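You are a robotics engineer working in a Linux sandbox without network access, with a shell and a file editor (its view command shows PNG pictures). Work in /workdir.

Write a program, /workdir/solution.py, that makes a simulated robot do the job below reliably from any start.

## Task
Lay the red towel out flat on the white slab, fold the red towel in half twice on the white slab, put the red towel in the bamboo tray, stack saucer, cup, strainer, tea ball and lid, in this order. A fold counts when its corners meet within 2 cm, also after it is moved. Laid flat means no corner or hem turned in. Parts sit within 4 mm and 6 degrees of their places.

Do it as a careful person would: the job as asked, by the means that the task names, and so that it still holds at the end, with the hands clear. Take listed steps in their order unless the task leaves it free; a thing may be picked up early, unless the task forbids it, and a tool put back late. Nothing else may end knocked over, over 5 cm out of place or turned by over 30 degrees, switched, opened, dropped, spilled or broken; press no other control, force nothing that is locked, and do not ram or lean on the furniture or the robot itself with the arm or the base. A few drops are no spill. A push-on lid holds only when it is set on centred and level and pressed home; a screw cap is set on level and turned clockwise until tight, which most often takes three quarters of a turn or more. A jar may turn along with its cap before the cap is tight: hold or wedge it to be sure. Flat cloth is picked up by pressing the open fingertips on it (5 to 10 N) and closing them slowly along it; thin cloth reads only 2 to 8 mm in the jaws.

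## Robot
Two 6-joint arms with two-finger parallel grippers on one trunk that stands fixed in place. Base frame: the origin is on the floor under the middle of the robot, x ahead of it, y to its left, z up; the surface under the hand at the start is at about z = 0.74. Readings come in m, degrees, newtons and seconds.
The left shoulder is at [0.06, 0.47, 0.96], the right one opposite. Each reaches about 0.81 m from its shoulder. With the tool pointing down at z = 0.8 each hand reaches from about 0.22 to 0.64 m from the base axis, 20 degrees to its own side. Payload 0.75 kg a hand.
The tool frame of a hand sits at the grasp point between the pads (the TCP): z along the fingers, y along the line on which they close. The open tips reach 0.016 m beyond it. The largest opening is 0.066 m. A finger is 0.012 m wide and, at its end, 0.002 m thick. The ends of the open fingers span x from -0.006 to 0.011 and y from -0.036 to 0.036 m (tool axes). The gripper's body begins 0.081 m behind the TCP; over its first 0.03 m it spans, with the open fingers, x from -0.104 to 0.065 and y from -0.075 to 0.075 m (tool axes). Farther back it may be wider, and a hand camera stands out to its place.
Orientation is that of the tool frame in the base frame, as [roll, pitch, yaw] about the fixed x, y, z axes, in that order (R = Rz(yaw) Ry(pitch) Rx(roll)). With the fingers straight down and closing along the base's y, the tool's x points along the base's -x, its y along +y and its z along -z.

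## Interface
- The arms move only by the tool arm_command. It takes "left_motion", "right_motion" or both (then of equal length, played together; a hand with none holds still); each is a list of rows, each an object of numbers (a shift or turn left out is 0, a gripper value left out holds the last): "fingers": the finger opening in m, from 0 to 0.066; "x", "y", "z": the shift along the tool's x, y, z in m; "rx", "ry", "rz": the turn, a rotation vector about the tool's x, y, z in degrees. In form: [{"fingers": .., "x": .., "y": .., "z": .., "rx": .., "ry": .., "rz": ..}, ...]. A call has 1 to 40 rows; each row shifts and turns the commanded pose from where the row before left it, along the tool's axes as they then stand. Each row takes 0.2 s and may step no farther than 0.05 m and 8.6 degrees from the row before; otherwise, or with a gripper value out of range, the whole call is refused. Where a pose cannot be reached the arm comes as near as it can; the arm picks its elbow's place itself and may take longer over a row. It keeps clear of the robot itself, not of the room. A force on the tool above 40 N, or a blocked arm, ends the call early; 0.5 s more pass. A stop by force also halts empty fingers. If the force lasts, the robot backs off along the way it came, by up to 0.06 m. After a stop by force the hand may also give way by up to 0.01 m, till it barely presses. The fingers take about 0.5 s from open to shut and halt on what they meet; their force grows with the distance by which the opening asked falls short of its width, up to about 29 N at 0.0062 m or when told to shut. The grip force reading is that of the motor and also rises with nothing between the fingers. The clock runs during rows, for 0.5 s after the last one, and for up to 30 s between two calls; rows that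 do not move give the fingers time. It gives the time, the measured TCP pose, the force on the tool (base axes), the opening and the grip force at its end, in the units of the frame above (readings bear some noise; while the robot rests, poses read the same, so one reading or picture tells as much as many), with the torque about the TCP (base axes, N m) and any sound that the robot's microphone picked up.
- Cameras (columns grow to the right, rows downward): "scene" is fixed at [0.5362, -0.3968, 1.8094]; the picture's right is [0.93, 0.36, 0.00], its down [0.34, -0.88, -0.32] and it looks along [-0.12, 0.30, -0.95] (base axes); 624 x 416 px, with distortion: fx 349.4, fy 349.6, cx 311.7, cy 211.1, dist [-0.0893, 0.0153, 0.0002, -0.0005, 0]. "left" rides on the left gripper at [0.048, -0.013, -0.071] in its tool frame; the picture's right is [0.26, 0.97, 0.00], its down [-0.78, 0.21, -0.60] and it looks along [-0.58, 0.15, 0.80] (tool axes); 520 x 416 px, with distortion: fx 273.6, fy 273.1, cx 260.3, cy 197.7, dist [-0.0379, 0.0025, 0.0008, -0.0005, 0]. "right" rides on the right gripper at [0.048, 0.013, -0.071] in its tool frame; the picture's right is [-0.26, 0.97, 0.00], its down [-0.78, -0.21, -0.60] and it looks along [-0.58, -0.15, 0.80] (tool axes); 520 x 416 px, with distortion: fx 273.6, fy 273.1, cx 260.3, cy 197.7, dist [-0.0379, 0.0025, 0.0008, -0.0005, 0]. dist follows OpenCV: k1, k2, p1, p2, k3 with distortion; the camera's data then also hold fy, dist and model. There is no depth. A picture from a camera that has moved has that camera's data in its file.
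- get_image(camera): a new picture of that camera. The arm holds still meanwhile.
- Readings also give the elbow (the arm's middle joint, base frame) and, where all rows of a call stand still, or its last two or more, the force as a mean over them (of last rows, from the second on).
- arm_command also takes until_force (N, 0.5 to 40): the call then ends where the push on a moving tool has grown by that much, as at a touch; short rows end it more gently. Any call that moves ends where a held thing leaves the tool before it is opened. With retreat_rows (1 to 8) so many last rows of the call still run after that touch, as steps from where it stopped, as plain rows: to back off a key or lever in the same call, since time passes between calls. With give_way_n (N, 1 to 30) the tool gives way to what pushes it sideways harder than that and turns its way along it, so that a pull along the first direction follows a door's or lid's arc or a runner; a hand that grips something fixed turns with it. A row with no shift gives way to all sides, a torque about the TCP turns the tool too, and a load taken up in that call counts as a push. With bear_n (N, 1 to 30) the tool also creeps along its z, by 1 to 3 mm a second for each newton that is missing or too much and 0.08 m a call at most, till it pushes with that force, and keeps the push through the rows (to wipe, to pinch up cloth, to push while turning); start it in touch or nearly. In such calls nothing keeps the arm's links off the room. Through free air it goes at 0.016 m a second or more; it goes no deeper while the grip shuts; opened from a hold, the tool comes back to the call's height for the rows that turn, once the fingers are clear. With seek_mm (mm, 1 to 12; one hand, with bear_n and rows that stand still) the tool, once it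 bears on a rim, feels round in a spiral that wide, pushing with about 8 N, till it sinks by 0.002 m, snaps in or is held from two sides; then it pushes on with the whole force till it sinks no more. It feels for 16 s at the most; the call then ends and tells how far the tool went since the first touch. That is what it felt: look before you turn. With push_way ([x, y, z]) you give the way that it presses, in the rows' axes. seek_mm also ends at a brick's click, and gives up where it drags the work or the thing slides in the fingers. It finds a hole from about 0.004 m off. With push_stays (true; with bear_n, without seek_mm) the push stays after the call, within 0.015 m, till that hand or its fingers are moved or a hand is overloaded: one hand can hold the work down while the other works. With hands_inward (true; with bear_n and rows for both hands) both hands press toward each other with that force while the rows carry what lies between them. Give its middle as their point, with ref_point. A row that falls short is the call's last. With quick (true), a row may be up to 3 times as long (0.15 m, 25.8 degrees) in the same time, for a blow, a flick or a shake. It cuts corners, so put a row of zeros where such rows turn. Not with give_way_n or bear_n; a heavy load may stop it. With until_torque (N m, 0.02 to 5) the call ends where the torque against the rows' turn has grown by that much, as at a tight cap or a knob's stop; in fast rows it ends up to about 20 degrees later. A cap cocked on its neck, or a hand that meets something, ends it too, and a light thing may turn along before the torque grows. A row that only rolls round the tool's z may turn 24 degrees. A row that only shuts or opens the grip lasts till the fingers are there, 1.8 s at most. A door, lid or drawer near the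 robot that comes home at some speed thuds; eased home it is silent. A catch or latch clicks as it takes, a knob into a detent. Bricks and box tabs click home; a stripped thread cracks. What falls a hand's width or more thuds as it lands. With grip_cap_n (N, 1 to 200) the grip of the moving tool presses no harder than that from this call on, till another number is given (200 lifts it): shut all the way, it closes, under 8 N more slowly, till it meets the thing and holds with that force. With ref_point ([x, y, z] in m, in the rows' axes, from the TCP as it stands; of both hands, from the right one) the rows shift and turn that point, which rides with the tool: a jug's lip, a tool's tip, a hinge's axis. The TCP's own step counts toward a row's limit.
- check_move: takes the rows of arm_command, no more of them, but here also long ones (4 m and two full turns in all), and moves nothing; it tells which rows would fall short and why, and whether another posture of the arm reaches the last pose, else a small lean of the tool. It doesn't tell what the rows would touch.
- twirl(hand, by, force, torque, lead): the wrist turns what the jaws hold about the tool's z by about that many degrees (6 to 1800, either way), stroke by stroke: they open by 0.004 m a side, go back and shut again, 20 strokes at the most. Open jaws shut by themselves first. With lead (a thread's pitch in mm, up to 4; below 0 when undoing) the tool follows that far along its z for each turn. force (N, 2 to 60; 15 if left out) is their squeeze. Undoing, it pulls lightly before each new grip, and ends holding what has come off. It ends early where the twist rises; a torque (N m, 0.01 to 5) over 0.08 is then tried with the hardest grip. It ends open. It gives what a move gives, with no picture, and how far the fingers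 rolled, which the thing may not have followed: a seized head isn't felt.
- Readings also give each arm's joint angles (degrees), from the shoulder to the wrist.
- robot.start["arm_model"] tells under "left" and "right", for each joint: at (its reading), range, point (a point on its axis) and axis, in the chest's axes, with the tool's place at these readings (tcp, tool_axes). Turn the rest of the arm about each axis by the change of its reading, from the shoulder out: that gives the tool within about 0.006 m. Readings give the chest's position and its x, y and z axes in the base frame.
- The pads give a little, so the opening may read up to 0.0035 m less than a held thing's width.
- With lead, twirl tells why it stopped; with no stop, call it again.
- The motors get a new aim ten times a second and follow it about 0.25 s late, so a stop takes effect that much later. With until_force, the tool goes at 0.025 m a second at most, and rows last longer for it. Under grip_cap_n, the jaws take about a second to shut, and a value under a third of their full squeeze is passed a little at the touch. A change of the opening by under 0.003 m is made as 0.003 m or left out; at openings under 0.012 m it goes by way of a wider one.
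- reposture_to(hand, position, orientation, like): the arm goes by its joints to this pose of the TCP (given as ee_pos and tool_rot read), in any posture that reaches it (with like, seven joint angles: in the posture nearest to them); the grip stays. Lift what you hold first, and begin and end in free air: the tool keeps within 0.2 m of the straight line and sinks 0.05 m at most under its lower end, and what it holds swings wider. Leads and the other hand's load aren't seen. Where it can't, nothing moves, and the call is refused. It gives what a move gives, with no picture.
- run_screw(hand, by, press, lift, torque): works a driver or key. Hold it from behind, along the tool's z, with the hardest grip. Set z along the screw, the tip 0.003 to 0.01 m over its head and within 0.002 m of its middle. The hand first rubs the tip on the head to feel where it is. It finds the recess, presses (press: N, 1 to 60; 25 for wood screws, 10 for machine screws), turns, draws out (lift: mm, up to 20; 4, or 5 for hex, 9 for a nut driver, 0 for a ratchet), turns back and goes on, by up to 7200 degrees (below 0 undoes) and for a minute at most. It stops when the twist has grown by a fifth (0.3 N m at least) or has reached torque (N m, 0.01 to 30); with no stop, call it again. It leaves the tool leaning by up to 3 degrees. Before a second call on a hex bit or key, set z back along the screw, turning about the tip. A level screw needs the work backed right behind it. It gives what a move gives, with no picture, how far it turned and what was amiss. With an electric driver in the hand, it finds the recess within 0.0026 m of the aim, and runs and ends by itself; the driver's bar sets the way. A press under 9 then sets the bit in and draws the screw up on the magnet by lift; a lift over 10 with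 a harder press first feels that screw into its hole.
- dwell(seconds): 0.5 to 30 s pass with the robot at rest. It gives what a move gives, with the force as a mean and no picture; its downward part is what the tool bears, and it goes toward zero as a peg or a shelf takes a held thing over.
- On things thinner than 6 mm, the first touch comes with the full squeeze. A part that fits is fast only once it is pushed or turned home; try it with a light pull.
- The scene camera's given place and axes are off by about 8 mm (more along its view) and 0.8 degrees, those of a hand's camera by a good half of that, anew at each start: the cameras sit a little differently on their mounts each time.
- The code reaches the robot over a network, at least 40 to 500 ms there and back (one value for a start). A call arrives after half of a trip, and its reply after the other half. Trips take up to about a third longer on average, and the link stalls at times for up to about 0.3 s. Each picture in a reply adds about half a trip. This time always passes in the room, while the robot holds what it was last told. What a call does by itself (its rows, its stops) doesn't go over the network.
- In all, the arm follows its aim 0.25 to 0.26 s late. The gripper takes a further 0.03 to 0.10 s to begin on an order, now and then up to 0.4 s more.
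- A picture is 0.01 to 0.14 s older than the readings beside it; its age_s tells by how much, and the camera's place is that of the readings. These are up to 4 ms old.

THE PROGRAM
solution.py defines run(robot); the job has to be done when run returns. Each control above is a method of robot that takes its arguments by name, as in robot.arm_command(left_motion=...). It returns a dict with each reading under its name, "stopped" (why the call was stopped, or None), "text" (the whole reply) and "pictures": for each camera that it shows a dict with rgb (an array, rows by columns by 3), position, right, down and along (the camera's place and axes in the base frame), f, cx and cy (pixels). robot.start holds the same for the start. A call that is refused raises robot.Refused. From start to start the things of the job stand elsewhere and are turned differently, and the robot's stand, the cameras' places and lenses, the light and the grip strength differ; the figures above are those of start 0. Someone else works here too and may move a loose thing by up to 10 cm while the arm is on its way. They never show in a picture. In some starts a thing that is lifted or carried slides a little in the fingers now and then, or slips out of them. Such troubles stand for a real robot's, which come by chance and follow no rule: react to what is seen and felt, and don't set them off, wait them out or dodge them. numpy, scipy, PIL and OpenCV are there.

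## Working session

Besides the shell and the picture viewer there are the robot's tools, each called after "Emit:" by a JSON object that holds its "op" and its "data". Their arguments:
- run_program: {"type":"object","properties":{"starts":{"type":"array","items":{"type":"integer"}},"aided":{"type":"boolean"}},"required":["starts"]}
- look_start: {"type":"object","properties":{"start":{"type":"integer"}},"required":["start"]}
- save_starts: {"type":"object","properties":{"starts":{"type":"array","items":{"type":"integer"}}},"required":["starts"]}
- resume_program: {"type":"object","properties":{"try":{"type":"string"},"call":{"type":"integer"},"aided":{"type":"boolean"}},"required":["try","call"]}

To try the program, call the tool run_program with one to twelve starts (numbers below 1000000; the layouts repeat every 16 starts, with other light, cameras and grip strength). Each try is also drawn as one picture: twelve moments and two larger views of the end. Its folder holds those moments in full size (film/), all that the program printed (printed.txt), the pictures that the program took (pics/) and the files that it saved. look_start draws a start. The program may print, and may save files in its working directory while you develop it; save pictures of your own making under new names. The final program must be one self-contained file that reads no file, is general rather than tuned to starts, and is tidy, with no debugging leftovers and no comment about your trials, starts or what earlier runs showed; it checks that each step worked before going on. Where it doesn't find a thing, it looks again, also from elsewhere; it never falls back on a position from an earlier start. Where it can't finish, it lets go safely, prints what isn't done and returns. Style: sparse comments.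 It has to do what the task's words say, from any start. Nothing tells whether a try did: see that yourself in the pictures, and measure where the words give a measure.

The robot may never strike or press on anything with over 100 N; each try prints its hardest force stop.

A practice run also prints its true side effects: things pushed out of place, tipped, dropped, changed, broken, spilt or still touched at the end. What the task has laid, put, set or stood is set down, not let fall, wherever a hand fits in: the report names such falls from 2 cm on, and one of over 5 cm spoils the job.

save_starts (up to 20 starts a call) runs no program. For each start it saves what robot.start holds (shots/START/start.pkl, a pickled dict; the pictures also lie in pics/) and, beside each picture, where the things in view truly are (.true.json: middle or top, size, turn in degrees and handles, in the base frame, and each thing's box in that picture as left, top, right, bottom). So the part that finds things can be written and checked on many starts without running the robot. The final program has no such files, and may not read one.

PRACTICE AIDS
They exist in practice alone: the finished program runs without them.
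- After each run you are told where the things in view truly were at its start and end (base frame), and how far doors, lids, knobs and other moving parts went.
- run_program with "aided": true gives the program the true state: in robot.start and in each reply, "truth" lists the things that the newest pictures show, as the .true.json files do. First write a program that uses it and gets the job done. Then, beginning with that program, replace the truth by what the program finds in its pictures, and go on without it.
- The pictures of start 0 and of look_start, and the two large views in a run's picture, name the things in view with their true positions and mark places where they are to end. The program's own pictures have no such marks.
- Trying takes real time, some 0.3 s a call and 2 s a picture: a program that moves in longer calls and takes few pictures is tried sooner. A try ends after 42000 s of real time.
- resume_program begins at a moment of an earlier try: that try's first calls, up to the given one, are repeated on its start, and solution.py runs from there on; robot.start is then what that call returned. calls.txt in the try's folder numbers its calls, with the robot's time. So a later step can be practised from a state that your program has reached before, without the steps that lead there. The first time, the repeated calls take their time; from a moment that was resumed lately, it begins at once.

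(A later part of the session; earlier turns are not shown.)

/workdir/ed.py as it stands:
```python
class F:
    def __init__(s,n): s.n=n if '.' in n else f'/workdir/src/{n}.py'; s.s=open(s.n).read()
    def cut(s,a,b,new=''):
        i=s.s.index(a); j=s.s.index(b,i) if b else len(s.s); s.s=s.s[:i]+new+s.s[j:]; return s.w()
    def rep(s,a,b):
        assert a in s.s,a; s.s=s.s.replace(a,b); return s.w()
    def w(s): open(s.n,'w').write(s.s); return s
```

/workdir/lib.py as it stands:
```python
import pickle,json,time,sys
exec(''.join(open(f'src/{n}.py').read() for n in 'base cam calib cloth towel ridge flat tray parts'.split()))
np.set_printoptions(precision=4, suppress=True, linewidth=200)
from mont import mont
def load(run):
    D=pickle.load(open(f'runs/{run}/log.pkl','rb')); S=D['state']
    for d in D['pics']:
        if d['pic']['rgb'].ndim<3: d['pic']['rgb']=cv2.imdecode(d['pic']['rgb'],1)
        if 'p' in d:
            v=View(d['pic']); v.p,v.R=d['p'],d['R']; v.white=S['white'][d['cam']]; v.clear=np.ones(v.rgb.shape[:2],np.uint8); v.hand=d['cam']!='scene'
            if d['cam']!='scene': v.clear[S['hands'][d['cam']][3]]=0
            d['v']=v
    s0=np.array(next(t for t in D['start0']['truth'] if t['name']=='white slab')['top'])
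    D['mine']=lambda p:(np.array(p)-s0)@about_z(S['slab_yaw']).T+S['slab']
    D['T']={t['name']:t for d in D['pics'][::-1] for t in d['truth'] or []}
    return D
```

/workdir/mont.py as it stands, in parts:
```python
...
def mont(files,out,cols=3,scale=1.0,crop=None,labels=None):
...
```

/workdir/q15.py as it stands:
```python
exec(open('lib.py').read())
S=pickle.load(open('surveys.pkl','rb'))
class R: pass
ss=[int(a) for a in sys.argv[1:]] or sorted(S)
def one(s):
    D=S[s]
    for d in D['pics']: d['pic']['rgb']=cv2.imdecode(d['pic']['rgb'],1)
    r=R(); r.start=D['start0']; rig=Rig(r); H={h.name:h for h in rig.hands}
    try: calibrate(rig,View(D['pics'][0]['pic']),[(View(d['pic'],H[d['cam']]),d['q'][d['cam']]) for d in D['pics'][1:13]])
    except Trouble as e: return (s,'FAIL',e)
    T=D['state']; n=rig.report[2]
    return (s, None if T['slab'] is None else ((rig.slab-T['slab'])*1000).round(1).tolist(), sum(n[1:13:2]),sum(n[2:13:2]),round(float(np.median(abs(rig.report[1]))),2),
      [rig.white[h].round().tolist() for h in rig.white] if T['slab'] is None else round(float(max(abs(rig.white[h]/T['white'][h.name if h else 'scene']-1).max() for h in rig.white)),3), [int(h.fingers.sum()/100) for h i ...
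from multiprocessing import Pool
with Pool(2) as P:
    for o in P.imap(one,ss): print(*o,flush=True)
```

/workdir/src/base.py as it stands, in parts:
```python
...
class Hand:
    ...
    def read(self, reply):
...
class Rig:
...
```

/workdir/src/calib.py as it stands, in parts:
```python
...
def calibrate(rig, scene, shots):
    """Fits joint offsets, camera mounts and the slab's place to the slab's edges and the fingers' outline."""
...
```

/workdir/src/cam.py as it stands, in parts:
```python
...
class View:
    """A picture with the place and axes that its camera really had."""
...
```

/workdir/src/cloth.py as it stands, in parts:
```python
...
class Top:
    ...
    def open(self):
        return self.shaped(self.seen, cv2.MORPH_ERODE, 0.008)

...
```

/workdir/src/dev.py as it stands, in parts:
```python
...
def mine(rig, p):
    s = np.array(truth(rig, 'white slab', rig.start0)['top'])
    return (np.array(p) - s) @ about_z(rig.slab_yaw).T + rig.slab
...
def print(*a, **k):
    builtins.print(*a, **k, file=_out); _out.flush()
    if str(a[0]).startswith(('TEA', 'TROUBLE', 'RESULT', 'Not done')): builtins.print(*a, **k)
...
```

```bash
cd /workdir; cat d3.py; T=freed python3 d3.py 181; for r in 177 174 173; do T=freed python3 d3.py $r; done; cat p9.py
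```

```text
import sys,glob,re,numpy as np
rows={}
for pat in sys.argv[1:]:
  for f in sorted(glob.glob(f'runs/{pat}_start*/mine.txt')):
    ev=[]
    for l in open(f):
        m=re.match(r'(\w+) t=\d+ pairs.* all (\d+) (\[\[.*?\]\])(.*)',l)
        if m: ev.append((m[1],int(m[2]),np.array(eval(m[3])),m[4]))
    idx=[i for i,e in enumerate(ev) if e[0]=='spun']+[len(ev)]
    for a,b in zip(idx,idx[1:]):
        E=ev[a:b]; E=E[:next((i for i,e in enumerate(E) if e[0]=='flat'),len(E))]
        if not any(e[0].startswith('laid') for e in E): continue
        c=E[0][2]; front=[i for i in range(4) if c[i,0]>0]
        fl=[e for e in ev[:a] if e[0]=='flat']
        if fl: top=[i for i in range(4) if fl[-1][2][i,0]<0]
        else: top=[0,1] if c[0,2]+c[1,2]>c[2,2]+c[3,2] else [2,3]
        o=[next(i for i in range(4) if (i in top)==t and (i in front)==fr) for t,fr in ((1,1),(0,1),(0,0),(1,0))]
        n=0
        for e in E:
            tag=e[0]
            if tag=='FOLD': n+=1; tag+=str(n)
            p=e[2][o]
            rows.setdefault(tag,[]).append((f[5:8]+'s'+f[14:-9],p,e[1],e[3]))
import os
for tag,R in rows.items():
    if os.environ.get('T') and tag not in os.environ['T'].split(','): continue
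    P=np.array([r[1] for r in R],float)
    print('==',tag,'x',P[:,:,0].mean(0).round(),'y',P[:,:,1].mean(0).round(),'z',P[:,:,2].mean(0).round(),'all',[r[2] for r in R])
    if os.environ.get('T'):
        for r in R: print('  ',r[0],' '.join(''.join('%5d'%v for v in r[1][:,k])+' |' for k in range(3)),r[2],r[3][:90])
== freed x [-158. -174. -179. -170.] y [65. 50. 50. 66.] z [ 1.  2.  7. 10.] all [22, 18, 15, 22, 33, 25, 22, 26, 41, 16, 151]
   181s108  -156 -169 -171 -165 |    88   81   83   82 |     1    3   16   19 | 22  hands [20, -59, 62] [27, 49, 75] 0.0497 0.0499
   181s116  -149 -160 -162 -154 |    75   73   75   72 |     1    2   14   15 | 18  hands [19, -55, 68] [31, 49, 73] 0.0503 0.0502
   181s119  -170 -173 -184 -181 |    47   46   46   48 |     1    2    2    5 | 15  hands [24, -58, 68] [25, 45, 75] 0.0497 0.0504
   181s120  -162 -175 -181 -179 |    62   52   50   54 |     1    1    1    5 | 22  hands [21, -58, 69] [27, 47, 79] 0.0504 0.0504
   181s121  -156 -166 -168 -147 |    81   73   83   99 |     1    6    7    1 | 33  hands [19, -56, 67] [29, 48, 76] 0.05 0.0504
   181s121  -156 -168 -177 -170 |    72   70   64   71 |     1    2   12   13 | 25  hands [16, -52, 65] [30, 50, 73] 0.0497 0.0504
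   181s123  -155 -165 -176 -173 |    67   63   64   62 |     1    2    1    9 | 22  hands [20, -55, 65] [29, 44, 70] 0.05 0.0503
   181s123  -157 -176 -180 -166 |    62   44   54   62 |     1    1    4    4 | 26  hands [19, -57, 66] [29, 48, 73] 0.0502 0.0505
   181s125  -148 -171 -184 -178 |    38   49   57   62 |     1    1    1   14 | 41  hands [21, -57, 68] [26, 46, 75] 0.0499 0.0496
   181s126  -165 -176 -179 -174 |    58   50   50   59 |     2    2    4    9 | 16  hands [23, -56, 70] [25, 44, 74] 0.0502 0.0499
   181s127  -165 -212 -209 -182 |    67  -55  -77   53 |     1    1   11   11 | 151  hands [23, -57, 69] [26, 47, 76] 0.0498 0.0503
== freed x [-155. -178. -185. -149.] y [77. 43. 36. 90.] z [1. 2. 6. 9.] all [71, 156, 27, 98, 24]
   177s106  -158 -176 -180 -134 |    63   47   52  103 |     1    1    5   10 | 71  hands [21, -53, 71] [30, 50, 76] 0.0501 0.0496
   177s110  -161 -211 -215 -148 |    75  -47  -39   96 |     1    1    1    5 | 156  hands [22, -57, 70] [26, 46, 75] 0.0498 0.0498
   177s112  -157 -166 -173 -152 |    57   55   52   68 |     1    7    7    1 | 27  hands [21, -59, 68] [30, 39, 65] 0.0497 0.0497
   177s112  -151 -175 -203 -167 |    94   71   12   76 |     1    1    8   13 | 98  hands [17, -57, 64] [35, 50, 73] 0.0504 0.0499
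   177s114  -148 -161 -153 -146 |    95   90  103  105 |     1    2    7   14 | 24  hands [23, -59, 66] [27, 48, 74] 0.0496 0.0496
== freed x [-159. -180. -195. -171.] y [63.  9. 10. 71.] z [1. 4. 5. 8.] all [134, 14, 73, 46, 126, 21, 101, 106, 21, 20, 29, 48, 20, 35, 21, 158, 129, 19, 228, 153, 325, 118, 20]
   174s100  -160 -207 -214 -166 |    73  -41  -49   65 |     1    1    1    9 | 134  hands [25, -58, 70] [28, 45, 75] 0.05 0.05
   174s100  -163 -168 -177 -174 |    50   42   51   49 |     1    3    1    6 | 14  hands [22, -58, 68] [27, 45, 73] 0.0498 0.0498
   174s101  -161 -175 -191 -150 |    68   64   36   97 |     3    3    1    1 | 73  hands [17, -55, 69] [31, 50, 74] 0.0496 0.0505
   174s101  -144 -170 -177 -163 |    37   51   50   78 |     1    1   11    3 | 46  hands [21, -56, 69] [28, 46, 74] 0.0502 0.05
   174s101  -165 -206 -214 -180 |    66  -53   -9   56 |     1    7    4    1 | 126  hands [23, -57, 65] [25, 46, 78] 0.05 0.05
   174s102  -153 -163 -174 -174 |    64   64   65   64 |     1    2    1    7 | 21  hands [20, -56, 66] [29, 44, 71] 0.0502 0.0498
   174s103  -158 -208 -212 -175 |    69  -11  -17   71 |     1    3    1    1 | 101  hands [22, -58, 68] [27, 46, 75] 0.05 0.0498
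   174s103  -172 -187 -215 -175 |    67  -38  -21   67 |     1    1    6   10 | 106  hands [18, -57, 64] [28, 52, 76] 0.0498 0.0498
   174s103  -158 -171 -177 -176 |    64   60   57   59 |     2    1    5   10 | 21  hands [24, -62, 61] [27, 46, 73] 0.0498 0.0502
   174s92  -150 -160 -169 -161 |    71   68   69   75 |     1    3    6   10 | 20  hands [22, -63, 63] [27, 47, 75] 0.0504 0.0502
   174s92  -151 -161 -178 -169 |    71   69   61   75 |     2    2    1   10 | 29  hands [20, -56, 66] [28, 47, 75] 0.0504 0.0502
   174s93  -135 -176 -177 -166 |    96   71   74   80 |     1    1    2   12 | 48  hands [22, -57, 66] [26, 45, 76] 0.0502 0.0502
   174s94  -164 -180 -182 -173 |    63   54   65   69 |     1    5    5    6 | 20  hands [24, -58, 69] [25, 46, 75] 0.0504 0.0497
   174s94  -181 -189 -195 -178 |    57   58   31   60 |     1    3   11    3 | 35  hands [23, -57, 67] [27, 45, 75] 0.0499 0.0495
   174s94  -162 -174 -174 -165 |    55   53   55   57 |     1    7   18   22 | 21  hands [24, -57, 69] [26, 44, 70] 0.0499 0.0504
   174s96  -170 -190 -222 -176 |    61    3  -88   60 |     1   18    3    2 | 158  hands [23, -57, 69] [29, 45, 76] 0.0504 0.0494
   174s96  -154 -206 -206 -171 |    72  -42  -45   61 |     1    1   14    9 | 129  hands [18, -55, 64] [30, 50, 75] 0.0504 0.0505
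   174s96  -171 -183 -187 -182 |    65   62   57   59 |     1    7    7    8 | 19  hands [21, -58, 67] [26, 44, 74] 0.05 0.05
   174s97  -164 -219 -212 -172 |    90 -131  -90   91 |     1    3    2    5 | 228  hands [18, -55, 66] [28, 50, 78] 0.05 0.0504
   174s97  -170 -178 -205 -172 |    59  -38  -85   64 |     1   10    1   16 | 153  hands [15, -52, 66] [29, 52, 77] 0.0497 0.0497
   174s98  -114 -146 -239 -177 |     7 -166  -44  158 |     5    6    1    1 | 325  hands [22, -56, 68] [26, 46, 77] 0.0504 0.0494
   174s99  -168 -161 -211 -172 |    47  -64  -48   53 |     1    1   10   11 | 118  hands [24, -59, 69] [28, 45, 75] 0.0502 0.0504
   174s99  -160 -170 -178 -174 |    69   63   60   63 |     1    2    5   11 | 20  hands [18, -56, 65] [31, 49, 72] 0.0505 0.05
== freed x [-163. -176. -178. -168.] y [64. 57. 60. 70.] z [1. 2. 4. 6.] all [13, 52, 16, 19, 16, 28, 17, 15, 49]
   173s80  -161 -170 -173 -172 |    72   70   71   71 |     1    4    6    9 | 13  hands [22, -61, 65] [26, 45, 76] 0.05 0.0505
   173s81  -153 -166 -172 -131 |    92   88   88  119 |     1    2    4    1 | 52  hands [20, -56, 64] [32, 50, 71] 0.0499 0.0504
   173s82  -159 -174 -169 -163 |    86   81   83   83 |     1    1   12   12 | 16  hands [15, -52, 66] [30, 54, 75] 0.0499 0.0506
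   173s83  -158 -175 -177 -176 |    54   45   52   51 |     1    1    1    9 | 19  hands [22, -58, 71] [25, 44, 76] 0.0501 0.0499
   173s85  -165 -173 -181 -178 |    45   44   41   39 |     1    2    1    4 | 16  hands [23, -59, 65] [27, 42, 74] 0.05 0.0503
   173s86  -169 -186 -186 -175 |    51   44   50   69 |     2    4    4    6 | 28  hands [19, -57, 64] [30, 47, 74] 0.0505 0.0496
   173s87  -164 -174 -178 -176 |    63   55   54   56 |     1    1    4    6 | 17  hands [22, -57, 71] [29, 45, 73] 0.05 0.05
   173s88  -159 -171 -173 -165 |    70   66   72   78 |     1    5    7    8 | 15  hands [21, -56, 69] [30, 49, 73] 0.0503 0.0503
   173s91  -175 -198 -197 -179 |    41   16   26   61 |     1    2    1    1 | 49  hands [21, -61, 66] [26, 45, 79] 0.0502 0.0504
import sys,os
os.environ['T']='none'
exec(open('d3.py').read().split("        n=0\n")[0]+'''        D={}
        for e in E: D.setdefault(e[0],[]).append((e[2][o],e[1],e[3]))
        if D['laid'][0][1]<26:
            for k,v in D.items():
                for i,x in enumerate(v[:2 if k=='FOLD' else 1]): rows.setdefault(k+str(i),[]).append(x)
''')
for k,R in rows.items():
    P=np.array([r[0] for r in R],float); Q=P-P.mean(1,keepdims=True)
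    print('%-9s'%k,len(R),'x',Q[:,:,0].mean(0).round(),Q[:,:,0].std(0).round(),'y',Q[:,:,1].mean(0).round(),Q[:,:,1].std(0).round(),'z',Q[:,:,2].mean(0).round(),Q[:,:,2].std(0).round(),P.mean((0,1)).round(),R[0][2][:44])
```

```bash
cd /workdir; cat > q16.py <<'E'
exec(open('lib.py').read())
S=pickle.load(open('surveys.pkl','rb'))
class R: pass
ims=[]
for s in map(int,sys.argv[1:]):
    D=S[s]
    for d in D['pics']: d['pic']['rgb']=cv2.imdecode(d['pic']['rgb'],1)
    r=R(); r.start=D['start0']; rig=Rig(r); H={h.name:h for h in rig.hands}
    calibrate(rig,View(D['pics'][0]['pic']),[(View(d['pic'],H[d['cam']]),d['q'][d['cam']]) for d in D['pics'][1:13]])
    print(s,D['run'],[rig.white[h].round().tolist() for h in rig.white],[w.round().tolist() for w in D['state']['white'].values()])
    for k,h in enumerate(rig.hands):
        im=np.clip(D['pics'][1+k]['pic']['rgb']/rig.white[h]*220,0,255).astype(np.uint8)[...,::-1].copy(); im[h.fingers,0]=200; ims.append(im)
mont(ims,'v/m.png',4,0.6)
E
python3 q16.py 122 68 9 110 47 19
```

```text
122 runs/181_start122/log.pkl [[208.0, 198.0, 185.0], [209.0, 207.0, 189.0], [246.0, 206.0, 180.0]] []
68 runs/172_start68/log.pkl [[220.0, 199.0, 178.0], [164.0, 162.0, 154.0], [200.0, 193.0, 180.0]] [[243.0, 221.0, 200.0], [164.0, 163.0, 154.0], [200.0, 193.0, 180.0]]
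9 runs/160_start9/log.pkl [[196.0, 186.0, 171.0], [211.0, 201.0, 188.0], [195.0, 187.0, 176.0]] [[206.0, 199.0, 187.0], [211.0, 201.0, 188.0], [195.0, 187.0, 176.0]]
110 runs/177_start110/log.pkl [[219.0, 200.0, 177.0], [210.0, 193.0, 175.0], [198.0, 192.0, 182.0]] [[223.0, 208.0, 188.0], [210.0, 193.0, 175.0], [197.0, 191.0, 181.0]]
47 runs/165_start47/log.pkl [[248.0, 232.0, 213.0], [230.0, 211.0, 186.0], [202.0, 191.0, 175.0]] [[248.0, 232.0, 213.0], [242.0, 222.0, 196.0], [202.0, 191.0, 175.0]]
19 runs/158_start19/log.pkl [[221.0, 209.0, 198.0], [200.0, 175.0, 162.0], [199.0, 189.0, 182.0]] [[221.0, 210.0, 197.0], [201.0, 176.0, 162.0], [199.0, 189.0, 182.0]]
```

View /workdir/v/m.png

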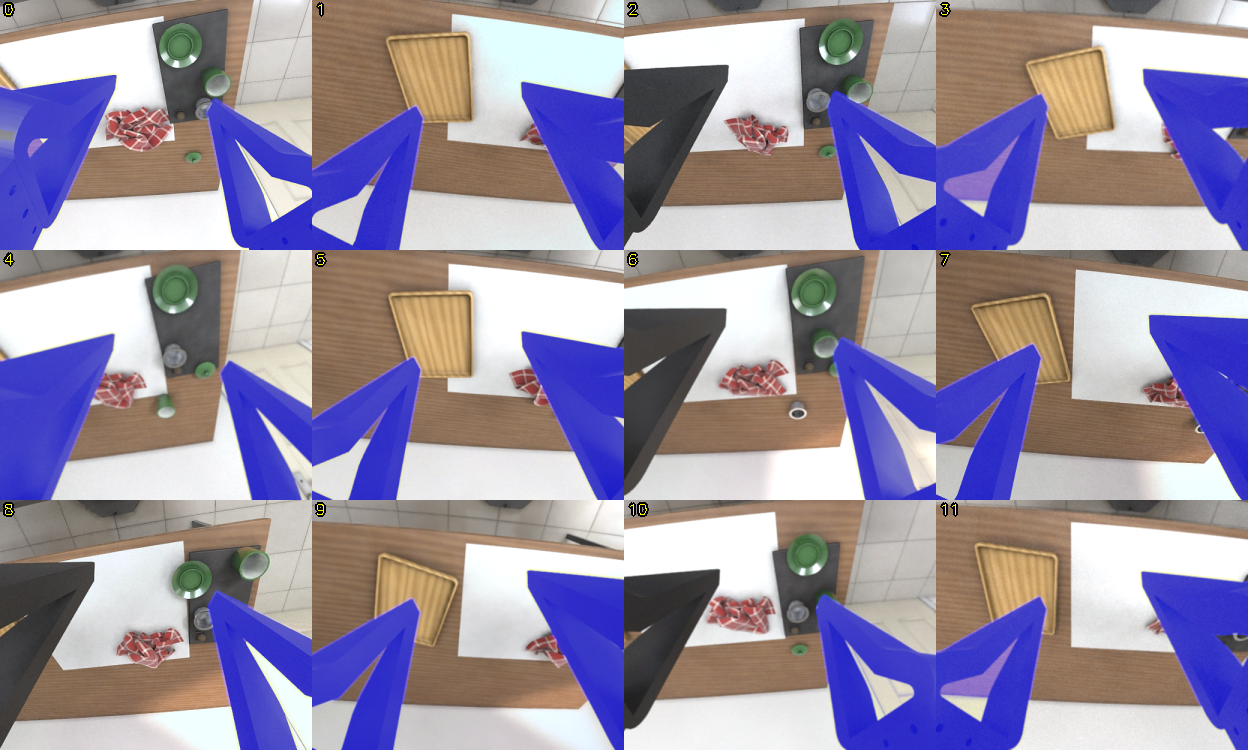

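```bash
cd /workdir; python3 - <<'E'
from ed import F
F('calib').rep("np.isin(parts, parts[-1]) & dark","(np.bincount(parts.ravel())[parts] > 0.04 * dark.size) & dark")
E
grep -n "h.fingers" src/calib.py; export OMP_NUM_THREADS=1; python3 q15.py > v/cal.txt; grep FAIL v/cal.txt; python3 - <<'E'
import re
L=[l for l in open('/workdir/v/cal.txt') if 'None' not in l and 'FAIL' not in l]
R=[[float(x) for x in re.findall(r'-?[\d.]+',l)] for l in L]
import numpy as np
R=np.array(R); np.set_printoptions(suppress=True,linewidth=200)
print(np.percentile(R[:,-2:],[0,2,10,50,90,98,100],axis=0).round(3))
print(R[(R[:,-2:].min(1)<540)|(R[:,-2:].max(1)>700)])
E
```

```text
93:        h.fingers = ndimage.binary_dilation(ndimage.binary_fill_holes((np.bincount(parts.ravel())[parts] > 0.04 * dark.size) & dark), iterations=4)
[[515.   515.  ]
 [522.6  537.6 ]
 [549.   554.6 ]
 [588.   595.  ]
 [633.4  644.4 ]
 [647.36 662.04]
 [697.   682.  ]]
[[  3.     -0.      0.     -0.     20.     19.      0.1     0.005 614.    515.   ]
 [ 13.      0.     -0.      0.1    22.     20.      0.1     0.006 521.    650.   ]
 [ 51.      0.     -0.1    -0.1    20.     18.      0.09    0.007 539.    595.   ]
 [ 57.      0.      0.      0.     18.     20.      0.09    0.005 536.    595.   ]
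 [ 75.     -0.     -0.1    -0.1    21.     21.      0.11    0.004 607.    526.   ]
 [ 98.      0.      0.     -0.1    20.     20.      0.09    0.013 526.    595.   ]
 [104.     -0.     -0.2    -0.     19.     18.      0.12    0.011 518.    648.   ]
 [116.     -0.      0.1     0.1    19.     19.      0.11    0.002 515.    536.   ]]
```

```bash
cd /workdir; python3 p9.py 172 173 174; python3 p9.py 181; grep -h -E "^(freed|shut t|entry)" runs/181_*/mine.txt | cut -c1-60
```

```text
spun0     23 x [ 196.  196. -197. -195.] [2. 2. 1. 1.] y [-0.  0.  0. -0.] [2. 2. 2. 1.] z [ 1. -2. -2.  3.] [2. 2. 1. 3.] [-0. 66.  4.] 
pinched0  23 x [ 176.  176. -177. -175.] [2. 3. 2. 2.] y [-6. -6.  6.  6.] [4. 3. 4. 3.] z [ 1. -2. -2.  2.] [1. 2. 1. 3.] [ 3. 71.  4.]  hands [-3, -50, 8] [-2, 46, 9] 0.0035 0.003
raised0   23 x [ 171.  171. -172. -170.] [2. 2. 2. 2.] y [-5. -4.  5.  5.] [3. 4. 4. 3.] z [ 1. -2. -1.  3.] [1. 2. 1. 3.] [ 2. 70.  4.]  hands [-1, -53, 38] [-5, 45, 37] 0.0035 0.0
hang0     23 x [ 13.   2.  -2. -13.] [7. 5. 5. 8.] y [-1. -1. -4.  6.] [4. 3. 4. 4.] z [-3. -5. -3. 12.] [2. 2. 2. 3.] [-304.   65.   43.]  hands [-291, -52, 222] [-292, 46, 224] 0.00
touch0    23 x [ 8. -4. -6.  2.] [4. 2. 2. 3.] y [ 1. -3. -2.  3.] [2. 3. 3. 4.] z [-4. -2.  1.  5.] [2. 2. 2. 3.] [-198.   73.    5.]  hands [-80, -53, 100] [-78, 47, 94] 0.003 0
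laid0     23 x [ 8. -4. -6.  2.] [3. 2. 2. 3.] y [ 2. -3. -2.  3.] [2. 3. 3. 4.] z [-4. -2.  1.  5.] [2. 2. 2. 3.] [-176.   66.    5.]  hands [-7, -55, 11] [-4, 45, 18] 0.0038 0.0
steered0  23 x [ 9. -2. -6. -1.] [3. 3. 2. 3.] y [ 2. -3. -2.  3.] [2. 3. 3. 4.] z [-4. -2.  0.  5.] [2. 2. 2. 3.] [-172.   60.    5.]  hands [-9, -52, 9] [2, 45, 12] 0.0032 0.003
freed0    23 x [10. -2. -7. -1.] [3. 3. 2. 3.] y [ 2. -3. -2.  3.] [2. 3. 3. 4.] z [-3. -2.  0.  5.] [2. 2. 2. 3.] [-170.   62.    5.]  hands [18, -55, 62] [29, 52, 72] 0.05 0.050
FOLD0     23 x [10. -2. -7. -1.] [3. 3. 2. 3.] y [ 2. -2. -2.  3.] [2. 3. 3. 4.] z [-3. -2.  0.  5.] [2. 2. 2. 3.] [-92.  65.   5.] 
FOLD1     20 x [ 3. -2. -3.  2.] [2. 2. 2. 2.] y [ 0. -1. -1.  2.] [3. 2. 3. 3.] z [-4. -2.  1.  5.] [2. 2. 2. 3.] [-96.  67.  12.] 
before0   20 x [10. -2. -6. -2.] [3. 3. 2. 3.] y [ 2. -2. -2.  2.] [2. 2. 3. 3.] z [-4. -2.  0.  5.] [2. 2. 2. 3.] [-164.   62.    5.]  hands [-554, -340, 289] [26, -4, 20] 0.0659
shut0     20 x [10. -2. -7. -2.] [3. 3. 2. 3.] y [ 2. -2. -2.  2.] [2. 2. 3. 3.] z [-4. -2.  0.  5.] [2. 2. 3. 3.] [-169.   61.    5.]  hands [-554, -340, 289] [2, -3, 8] 0.0659 0
entry0    20 x [ 9. -2. -6. -1.] [3. 3. 2. 3.] y [ 2. -2. -2.  2.] [2. 2. 3. 3.] z [-4. -2.  0.  5.] [2. 2. 2. 3.] [-166.   58.    5.]  hands [-803, -192, 289] [-5, -5, 51] 0.0659
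down0     20 x [ 3. -2. -3.  2.] [2. 2. 2. 3.] y [ 0. -1. -1.  2.] [3. 2. 3. 3.] z [-5. -2.  1.  5.] [3. 2. 2. 2.] [-112.   57.   12.]  hands [-1003, -192, 289] [65, 2, 12] 0.0659
RESULT0   19 x [ 16.  -8. -19.  12.] [40. 21. 48. 30.] y [ 16.  22. -16. -21.] [45. 67. 46. 64.] z [-4. -2.  1.  5.] [3. 2. 2. 3.] [-92.  92.  10.] 
spun0     7 x [ 193.  194. -195. -192.] [4. 4. 3. 5.] y [-1. -2.  3.  0.] [3. 1. 2. 1.] z [-1. -3.  1.  3.] [3. 2. 2. 3.] [-0. 69.  5.] 
pinched0  7 x [ 174.  174. -175. -173.] [4. 5. 4. 5.] y [-6. -8.  9.  6.] [4. 2. 3. 3.] z [-1. -3.  1.  3.] [3. 2. 2. 3.] [ 4. 72.  4.]  hands [-2, -51, 8] [-2, 44, 8] 0.0039 0.003
raised0   7 x [ 170.  170. -171. -169.] [4. 4. 3. 5.] y [-6. -8.  8.  6.] [4. 2. 3. 3.] z [-1. -3.  1.  3.] [3. 2. 2. 3.] [ 4. 70.  4.]  hands [-2, -52, 38] [-1, 43, 33] 0.0039 0.0
hang0     7 x [ 11.   5.  -2. -14.] [7. 4. 4. 7.] y [ 1.  1. -5.  3.] [3. 3. 3. 5.] z [-2. -5. -3. 10.] [1. 2. 2. 2.] [-305.   61.   41.]  hands [-291, -54, 223] [-293, 46, 218] 0.00
touch0    7 x [ 8. -3. -6.  1.] [2. 3. 2. 3.] y [ 2. -2. -2.  1.] [2. 1. 2. 2.] z [-4. -4.  2.  6.] [3. 2. 3. 2.] [-198.   75.    6.]  hands [-79, -52, 92] [-80, 49, 96] 0.003 0.
laid0     7 x [ 7. -2. -6.  1.] [2. 2. 1. 3.] y [ 4. -2. -3.  1.] [2. 1. 2. 2.] z [-4. -4.  2.  6.] [3. 2. 4. 2.] [-178.   61.    6.]  hands [-9, -56, 19] [-7, 45, 18] 0.003 0.00
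steered0  7 x [ 9. -1. -7. -1.] [2. 3. 2. 3.] y [ 3. -2. -2.  0.] [2. 1. 2. 2.] z [-4. -3.  2.  6.] [3. 2. 3. 2.] [-169.   63.    5.]  hands [-5, -53, 10] [1, 44, 12] 0.0032 0.00
freed0    7 x [10. -1. -7. -2.] [2. 3. 1. 3.] y [ 3. -2. -2.  0.] [2. 2. 2. 2.] z [-4. -3.  2.  5.] [3. 2. 3. 2.] [-169.   64.    5.]  hands [20, -59, 62] [27, 49, 75] 0.0497 0.0
FOLD0     7 x [10. -1. -7. -2.] [3. 3. 1. 3.] y [ 3. -2. -2.  0.] [2. 2. 2. 2.] z [-4. -3.  2.  5.] [3. 2. 3. 2.] [-92.  65.   5.] 
FOLD1     6 x [ 2. -1. -3.  2.] [1. 2. 1. 2.] y [ 1. -1. -0. -0.] [1. 2. 2. 3.] z [-5. -4.  3.  5.] [2. 2. 3. 2.] [-97.  67.  13.] 
before0   6 x [ 9. -1. -7. -2.] [2. 3. 2. 3.] y [ 3. -1. -2.  0.] [1. 2. 2. 2.] z [-5. -4.  2.  6.] [3. 2. 3. 2.] [-162.   65.    6.]  hands [-551, -340, 285] [26, 0, 19] 0.0658 
shut0     6 x [ 9. -1. -7. -2.] [2. 3. 2. 3.] y [ 3. -2. -2.  1.] [1. 2. 2. 2.] z [-5. -4.  3.  6.] [3. 2. 3. 2.] [-168.   65.    6.]  hands [-551, -340, 286] [2, 3, 7] 0.0658 0.
entry0    6 x [ 9. -1. -7. -1.] [2. 3. 1. 3.] y [ 3. -2. -2.  1.] [2. 2. 2. 2.] z [-5. -4.  2.  6.] [3. 2. 3. 2.] [-166.   62.    6.]  hands [-803, -176, 286] [-2, 0, 50] 0.0658 
down0     6 x [ 2. -0. -3.  2.] [2. 3. 1. 3.] y [ 1. -1.  0. -0.] [1. 2. 2. 2.] z [-5. -4.  3.  5.] [2. 3. 3. 2.] [-113.   59.   13.]  hands [-1003, -176, 286] [72, 1, 9] 0.0658 
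RESULT0   6 x [ 14. -14. -10.  10.] [27. 29. 16. 18.] y [ 23.  30. -28. -26.] [50. 69. 62. 58.] z [-3. -4.  3.  4.] [6. 2. 3. 5.] [-78. 109.  12.] 
freed t=810 pairs 13 21 cross 15 7 all 22 [[-169, 81, 3], [-
shut t=834 pairs 13 21 cross 15 6 all 22 [[-168, 81, 3], [-1
entry t=839 pairs 14 20 cross 15 7 all 21 [[-167, 74, 2], [-
freed t=653 pairs 15 12 cross 11 9 all 18 [[-149, 75, 1], [-
shut t=676 pairs 16 13 cross 11 9 all 19 [[-155, 75, 1], [-1
entry t=680 pairs 15 12 cross 11 10 all 18 [[-152, 79, 1], [
freed t=859 pairs 12 11 cross 5 4 all 15 [[-181, 48, 5], [-1
shut t=878 pairs 12 10 cross 6 5 all 15 [[-178, 48, 6], [-16
entry t=882 pairs 11 10 cross 6 4 all 14 [[-178, 43, 6], [-1
freed t=609 pairs 19 6 cross 6 16 all 22 [[-179, 54, 5], [-1
freed t=564 pairs 10 20 cross 26 14 all 33 [[-168, 83, 7], [
freed t=1016 pairs 14 18 cross 12 10 all 25 [[-168, 70, 2], 
shut t=1036 pairs 15 19 cross 12 10 all 26 [[-168, 71, 2], [
entry t=1040 pairs 14 17 cross 11 9 all 23 [[-168, 65, 2], [
freed t=496 pairs 21 11 cross 8 11 all 22 [[-173, 62, 9], [-
shut t=514 pairs 21 11 cross 7 11 all 21 [[-174, 63, 9], [-1
entry t=518 pairs 19 11 cross 8 10 all 20 [[-179, 44, 9], [-
freed t=1521 pairs 9 11 cross 26 16 all 26 [[-157, 62, 1], [
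shut t=1538 pairs 10 12 cross 26 16 all 26 [[-166, 62, 1], [
entry t=1543 pairs 9 12 cross 25 16 all 25 [[-168, 45, 1], [
freed t=849 pairs 15 41 cross 25 15 all 41 [[-171, 49, 1], [
shut t=866 pairs 16 41 cross 25 16 all 41 [[-173, 48, 1], [-
entry t=870 pairs 14 40 cross 26 15 all 40 [[-171, 43, 1], [
freed t=1483 pairs 11 4 cross 11 13 all 16 [[-174, 59, 9], [
shut t=1505 pairs 11 4 cross 11 14 all 16 [[-172, 59, 9], [-
entry t=1510 pairs 9 3 cross 12 14 all 15 [[-159, 74, 9], [-
freed t=1221 pairs 24 24 cross 131 133 all 151 [[-212, -55, 
```

```bash
cd /workdir; cat > p11.py <<'E'
import glob,re,sys,numpy as np
R=[]
for run in sys.argv[1:]:
  for d in sorted(glob.glob(f'runs/{run}_*')):
    last=None; ex=None; tray=False
    for l in open(d+'/mine.txt'):
        if l.startswith('freed'): last='slab'
        if l.startswith('down t'): last='tray'
        if l.startswith('flat'): last=None
        if l.startswith('CHECK'): ex=np.array(eval(l.split(' ',2)[2])); ok=l.split()[1]
        m=re.match(r'FOLD t=\d+ pairs (\d+) (\d+) cross (\d+) (\d+) all (\d+) (\[\[.*?\]\])',l)
        if m and last:
            v=[int(m[i]) for i in range(1,6)]; c=np.array(eval(m[6]))
            xy=np.linalg.norm(c[:,None,:2]-c[:,:2],axis=2).max()
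            R.append((last,v[4],max(v[:4]),int(round(xy)),ok,d[5:],ex.tolist())); last=None
for r in sorted(R):
    if r[1]<45 or r[4]=='True': print(*r)
E
python3 p11.py 172 173 174 177 181
```

```text
slab 13 13 12 True 173_start80 [[2, 3, 6, 6], [-1, 4, 4, 4]]
slab 14 13 14 True 174_start100 [[6, 5, 6, 4], [6, 9, 9, 7]]
slab 14 14 13 True 172_start76 [[4, 5, 2, 0], [4, 4, 5, 7]]
slab 15 12 14 True 181_start119 [[7, 7, 6, 6, 5, 3, 2], [6, 8, 6, 6, 7, 8, 3]]
slab 15 14 14 False 173_start88 [[11, 10, 8, 3], [2, 5, 9, 9]]
slab 15 15 16 True 172_start69 [[8, 8, 7, 0], [-1, 4, 7, 6]]
slab 16 13 16 True 181_start126 [[2, 4, 5, 6, 5, 3, 3], [3, 9, 7, 9, 8, 9, 8]]
slab 16 14 16 True 173_start85 [[7, 7, 5, 1], [6, 6, 5, 5]]
slab 16 16 16 True 173_start82 [[6, 7, 9, 7], [5, 7, 6, 5]]
slab 17 14 16 True 172_start75 [[4, 5, 4, 3], [-1, 2, -1, 2]]
slab 17 15 17 True 173_start87 [[2, 2, 2, 1], [5, 6, 6, 7]]
slab 18 15 13 True 181_start116 [[5, 6, 5, 6, 6, 5, 6], [4, 6, 6, 6, 7, 7, 5]]
slab 19 14 18 True 174_start96 [[11, 8, 7, 6], [-2, 2, 2, 4]]
slab 19 19 19 True 173_start83 [[6, 8, 7, 5], [5, 6, 6, 6]]
slab 20 15 19 True 174_start92 [[6, 3, 3, 4], [-1, 5, 5, 6]]
slab 20 18 20 True 174_start99 [[6, 5, 3, -1], [4, 6, 6, 5]]
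slab 20 19 20 True 172_start78 [[8, 6, 6, 2], [5, 6, 5, 7]]
slab 20 20 17 True 172_start68 [[6, 5, 6, 4], [4, 7, 8, 10]]
slab 20 20 19 False 174_start94 [[10, 12, 13, 9], [-2, 4, 8, 10]]
slab 21 21 11 True 174_start94 [[6, 10, 10, 8], [1, 6, 6, 6]]
slab 21 21 21 True 174_start102 [[4, 1, 0, -7], [3, 8, 6, 5]]
slab 21 21 21 True 174_start103 [[4, 4, 2, -1], [4, 6, 6, 7]]
slab 22 19 23 False 181_start120 [[13, 12, 10, 9, 7, 3, -3], [8, 6, 5, 5, 6, 9, 10]]
slab 22 21 16 True 181_start108 [[1, 3, 1, 1, 0, 0, 1], [2, 2, 4, 3, 2, 4, 4]]
slab 22 21 22 True 181_start123 [[6, 6, 5, 5, 5, 2, 0], [5, 7, 7, 6, 6, 6, 4]]
slab 23 20 23 True 172_start72 [[6, 5, 3, -2], [7, 12, 11, 11]]
slab 24 16 21 True 177_start114 [[5, 5, 5, 6, 4, 3, 2], [2, 5, 8, 10, 10, 12, 13]]
slab 24 19 24 True 172_start79 [[7, 5, 5, 2], [1, 3, 4, 3]]
slab 25 18 22 True 181_start121 [[7, 6, 4, 3, 3, 0, -2], [6, 6, 7, 8, 7, 9, 5]]
slab 26 26 26 True 181_start123 [[6, 7, 6, 7, 6, 4, 4], [8, 7, 8, 6, 6, 7, 4]]
slab 27 27 27 False 177_start112 [[14, 15, 13, 12, 11, 8, 6], [6, 10, 10, 12, 13, 12, 12]]
slab 28 22 28 False 173_start86 [[13, 11, 6, -1], [3, 12, 15, 20]]
slab 29 20 29 True 174_start92 [[7, 7, 5, 0], [3, 6, 5, 7]]
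slab 30 30 30 True 172_start74 [[9, 10, 8, 6], [-4, 2, 9, 13]]
slab 33 26 32 False 181_start121 [[12, 14, 13, 11, 10, 7, 5], [-2, 11, 14, 18, 20, 21, 22]]
slab 35 35 33 False 174_start94 [[13, 19, 15, 9], [5, 8, 8, 15]]
slab 36 33 35 False 172_start67 [[7, 6, 3, -8], [5, 17, 22, 27]]
slab 36 36 35 True 172_start77 [[4, 3, 2, -3], [6, 9, 12, 11]]
slab 41 41 41 True 181_start125 [[7, 7, 6, 7, 5, 2, 1], [7, 9, 7, 8, 10, 11, 11]]
slab 48 48 48 True 174_start93 [[0, 2, 1, 1], [-3, 6, 13, -1]]
tray 6 6 5 True 173_start85 [[6, 5, 3, 3], [4, 6, 5, 2]]
tray 7 7 6 True 173_start87 [[7, 6, 4, 0], [5, 5, 4, 5]]
tray 7 7 6 True 181_start119 [[8, 8, 8, 8, 7, 8, 4], [5, 6, 6, 6, 7, 7, 7]]
tray 8 7 4 True 172_start75 [[5, 7, 6, 7], [9, 4, 5, 6]]
tray 8 8 4 True 173_start80 [[5, 6, 7, 0], [6, 6, 5, 6]]
tray 10 10 7 True 173_start83 [[3, 6, 5, -1], [7, 5, 6, 6]]
tray 10 10 9 True 181_start126 [[1, 3, 3, 4, 3, -3, -8], [3, 7, 5, 5, 6, 7, 7]]
tray 11 11 8 False 181_start123 [[7, 4, -2, -7, -12, -16, -19], [4, 4, 4, 4, 4, 5, 6]]
tray 11 11 9 True 174_start102 [[3, 3, 4, 3], [7, 7, 8, 9]]
tray 11 11 11 True 172_start69 [[8, 8, 6, 0], [5, 4, 5, 4]]
tray 12 9 10 True 174_start96 [[10, 8, 6, 5], [-1, 1, 1, 3]]
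tray 12 12 9 True 174_start103 [[6, 5, 3, 2], [2, 4, 4, 4]]
tray 12 12 9 True 174_start99 [[9, 7, 3, -3], [4, 6, 5, 6]]
tray 13 12 9 True 172_start76 [[4, 4, 4, 1], [4, 5, 8, 9]]
tray 14 12 9 True 173_start82 [[6, 6, 6, 5], [4, 5, 4, 5]]
tray 14 13 9 True 181_start121 [[4, 4, 2, 2, 2, -4, -10], [8, 4, 2, 2, 1, 2, 1]]
tray 14 14 11 True 174_start100 [[4, 5, 5, -5], [9, 6, 8, 14]]
tray 15 13 13 False 174_start92 [[2, 2, 1, -11], [-3, 5, 9, 12]]
tray 16 14 10 True 181_start116 [[6, 5, 4, 4, 3, 2, 2], [2, 6, 6, 5, 5, 5, 6]]
tray 16 15 16 True 172_start79 [[9, 4, 3, 3], [-2, 3, 4, 3]]
tray 16 16 5 True 172_start78 [[7, 7, 6, -6], [5, 4, 4, 5]]
tray 17 16 10 True 181_start125 [[6, 7, 5, 6, 5, 6, 3], [5, 6, 6, 7, 8, 10, 12]]
tray 18 18 6 True 181_start108 [[4, 4, 3, 3, 2, -3, -9], [2, 1, 2, 2, 2, 5, 5]]
tray 19 19 11 True 172_start68 [[8, 7, 6, -6], [6, 7, 6, 11]]
tray 20 20 17 True 172_start77 [[6, 5, 5, -5], [5, 7, 11, 17]]
tray 20 20 19 True 172_start72 [[4, 6, 7, 7], [6, 9, 13, 19]]
tray 22 17 22 True 174_start92 [[11, 9, 8, -1], [5, 6, 5, 5]]
tray 22 22 9 False 174_start94 [[10, 6, -7, -18], [2, 5, 5, 9]]
tray 22 22 17 False 181_start123 [[3, 0, -6, -12, -15, -20, -19], [3, 6, 7, 6, 5, 5, 6]]
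tray 22 22 22 True 172_start74 [[12, 10, 7, 14], [-2, 0, 3, 2]]
tray 32 26 30 False 177_start114 [[5, 7, 6, 4, 4, 3, 2], [9, 10, 9, 12, 16, 16, 21]]
tray 37 37 37 True 174_start93 [[11, 9, 7, 6], [8, 4, 4, 4]]
```

```bash
cd /workdir; cat src/e63.py callat.py; grep -h VARIANT runs/1[4-8]*/mine.txt | tail -50 | cut -c1-200; sed -n 1,60p src/towel.py
```

```text
def job(rig):
    V.update(variant())
    resume(rig, '177')
    strip = Sheet(stand_back(rig, 0.004), STRIP, ASLANT)
    rig.leeway = 0.02
    try:
        ridge = second_fold(rig, strip)
        if V.get('stow'): stow(rig, ridge)
    except Slip: failed(rig)
import pickle,sys
# callat.py run:picture ... : the call number before that picture
for a in sys.argv[1:]:
    r,k=a.split(':');D=pickle.load(open(f'runs/{r}/log.pkl','rb'))
    d=D['pics'][int(k)] if k.lstrip('-').isdigit() else next(d for d in D['pics'] if d['tag']==k)
    L=[l.split() for l in open(f'runs/{r}/calls.txt') if l[0].isdigit()]
    print(a,min((l for l in L if l[3]!='get_image'),key=lambda l:abs(float(l[1])-d['clock'])))
VARIANT dict(all=1,b=0.022,gap=0.066,N=2,hang=0.155)
VARIANT dict(all=1)
VARIANT dict(all=1,a=0.09,b=0.036)
VARIANT dict(all=1,b=0.022,N=2)
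VARIANT dict(all=1,b=0.04,gap=0.056,N=2.5,hang=0.168,off=-0.008)
VARIANT dict(all=1,b=0.014,N=2,off=-0.008)
VARIANT dict(all=1,b=0.046,gap=0.062,N=2.5,hang=0.168,off=-0.017)
VARIANT dict(all=1,b=0.014,N=2,off=0.005)
VARIANT dict()
VARIANT dict()
VARIANT dict()
VARIANT dict(all=1)
VARIANT dict(all=1,dx=0.004,inset=0.02)
VARIANT dict(all=1,dx=-0.003,N=6)
VARIANT dict(all=1)
VARIANT dict(all=1)
VARIANT dict(peek=1, lift=0.01)
VARIANT dict(drift=0.05)
VARIANT dict()
VARIANT [(0,{}),(0.049,{}),(0.098,dict(N=4.5))]
VARIANT {}
VARIANT dict(stow=1)
VARIANT dict(stow=1)
VARIANT {}
VARIANT {}
VARIANT {}
VARIANT dict(e=0.003)
VARIANT dict(es=[0,0.002,0.002,0.002])


# ---------------------------------------------------------------- handling the towel

BITE = 0.022        # how far inside a corner the fingers close


def holds(h):
    return 0.0007 < h.gap < 0.016


def other(rig, h):
    return rig.right if h is rig.left else rig.left


def nearer_hand(rig, p):
    return min(rig.hands, key=lambda h: dist(h.shoulder, p))


def nearest_x(rig):
    return max(rig.slab[0] - 0.2, 0.245)


def has_room(rig, points):
    """Whether a hand there keeps clear of the robot's stand and the tea things."""
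    return (points[..., 0] > nearest_x(rig) - 0.015) & (points[..., 1] < rig.border - 0.03)


def carry(h, p, tilt=0.0, yaw=None):
    p = np.array(p, float)
    return p, h.lean(p, yaw, tilt)


def draw(rig, path, **options):
    """Moves hands that hold the towel through these poses. Raises Slip if one loses it."""
    for _ in range(3):
        played = rig.go({h: [poses[h] for poses in path] for h in path[0]}, **options)
        if not all(holds(h) for h in path[0]):
            print('   SLIP', [(h.gap, h.tip) for h in path[0]]) #D
            raise Slip
        if played:
            break
        path = path[int(np.argmin([sum(np.linalg.norm(h.tip - poses[h][0]) for h in poses) for poses in path])):]


def with_towel(top):
    if not list(top.outlines()):
        raise Trouble('the towel was not found')
    return top


def overview(rig, height=0.001):
    top = Top(rig.look(), rig.slab + [0, -0.1, height], 0.56, 0.002)
    top.seen[int(top.pixels(rig.slab + [0.31, 0, 0])[1]):] = False      # beyond the table
    return with_towel(top)


def stand_back(rig, height=0.001):
    """An overview with the hands out of the way. Notes how far the tea things reach onto the slab."""
    park(rig)
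```

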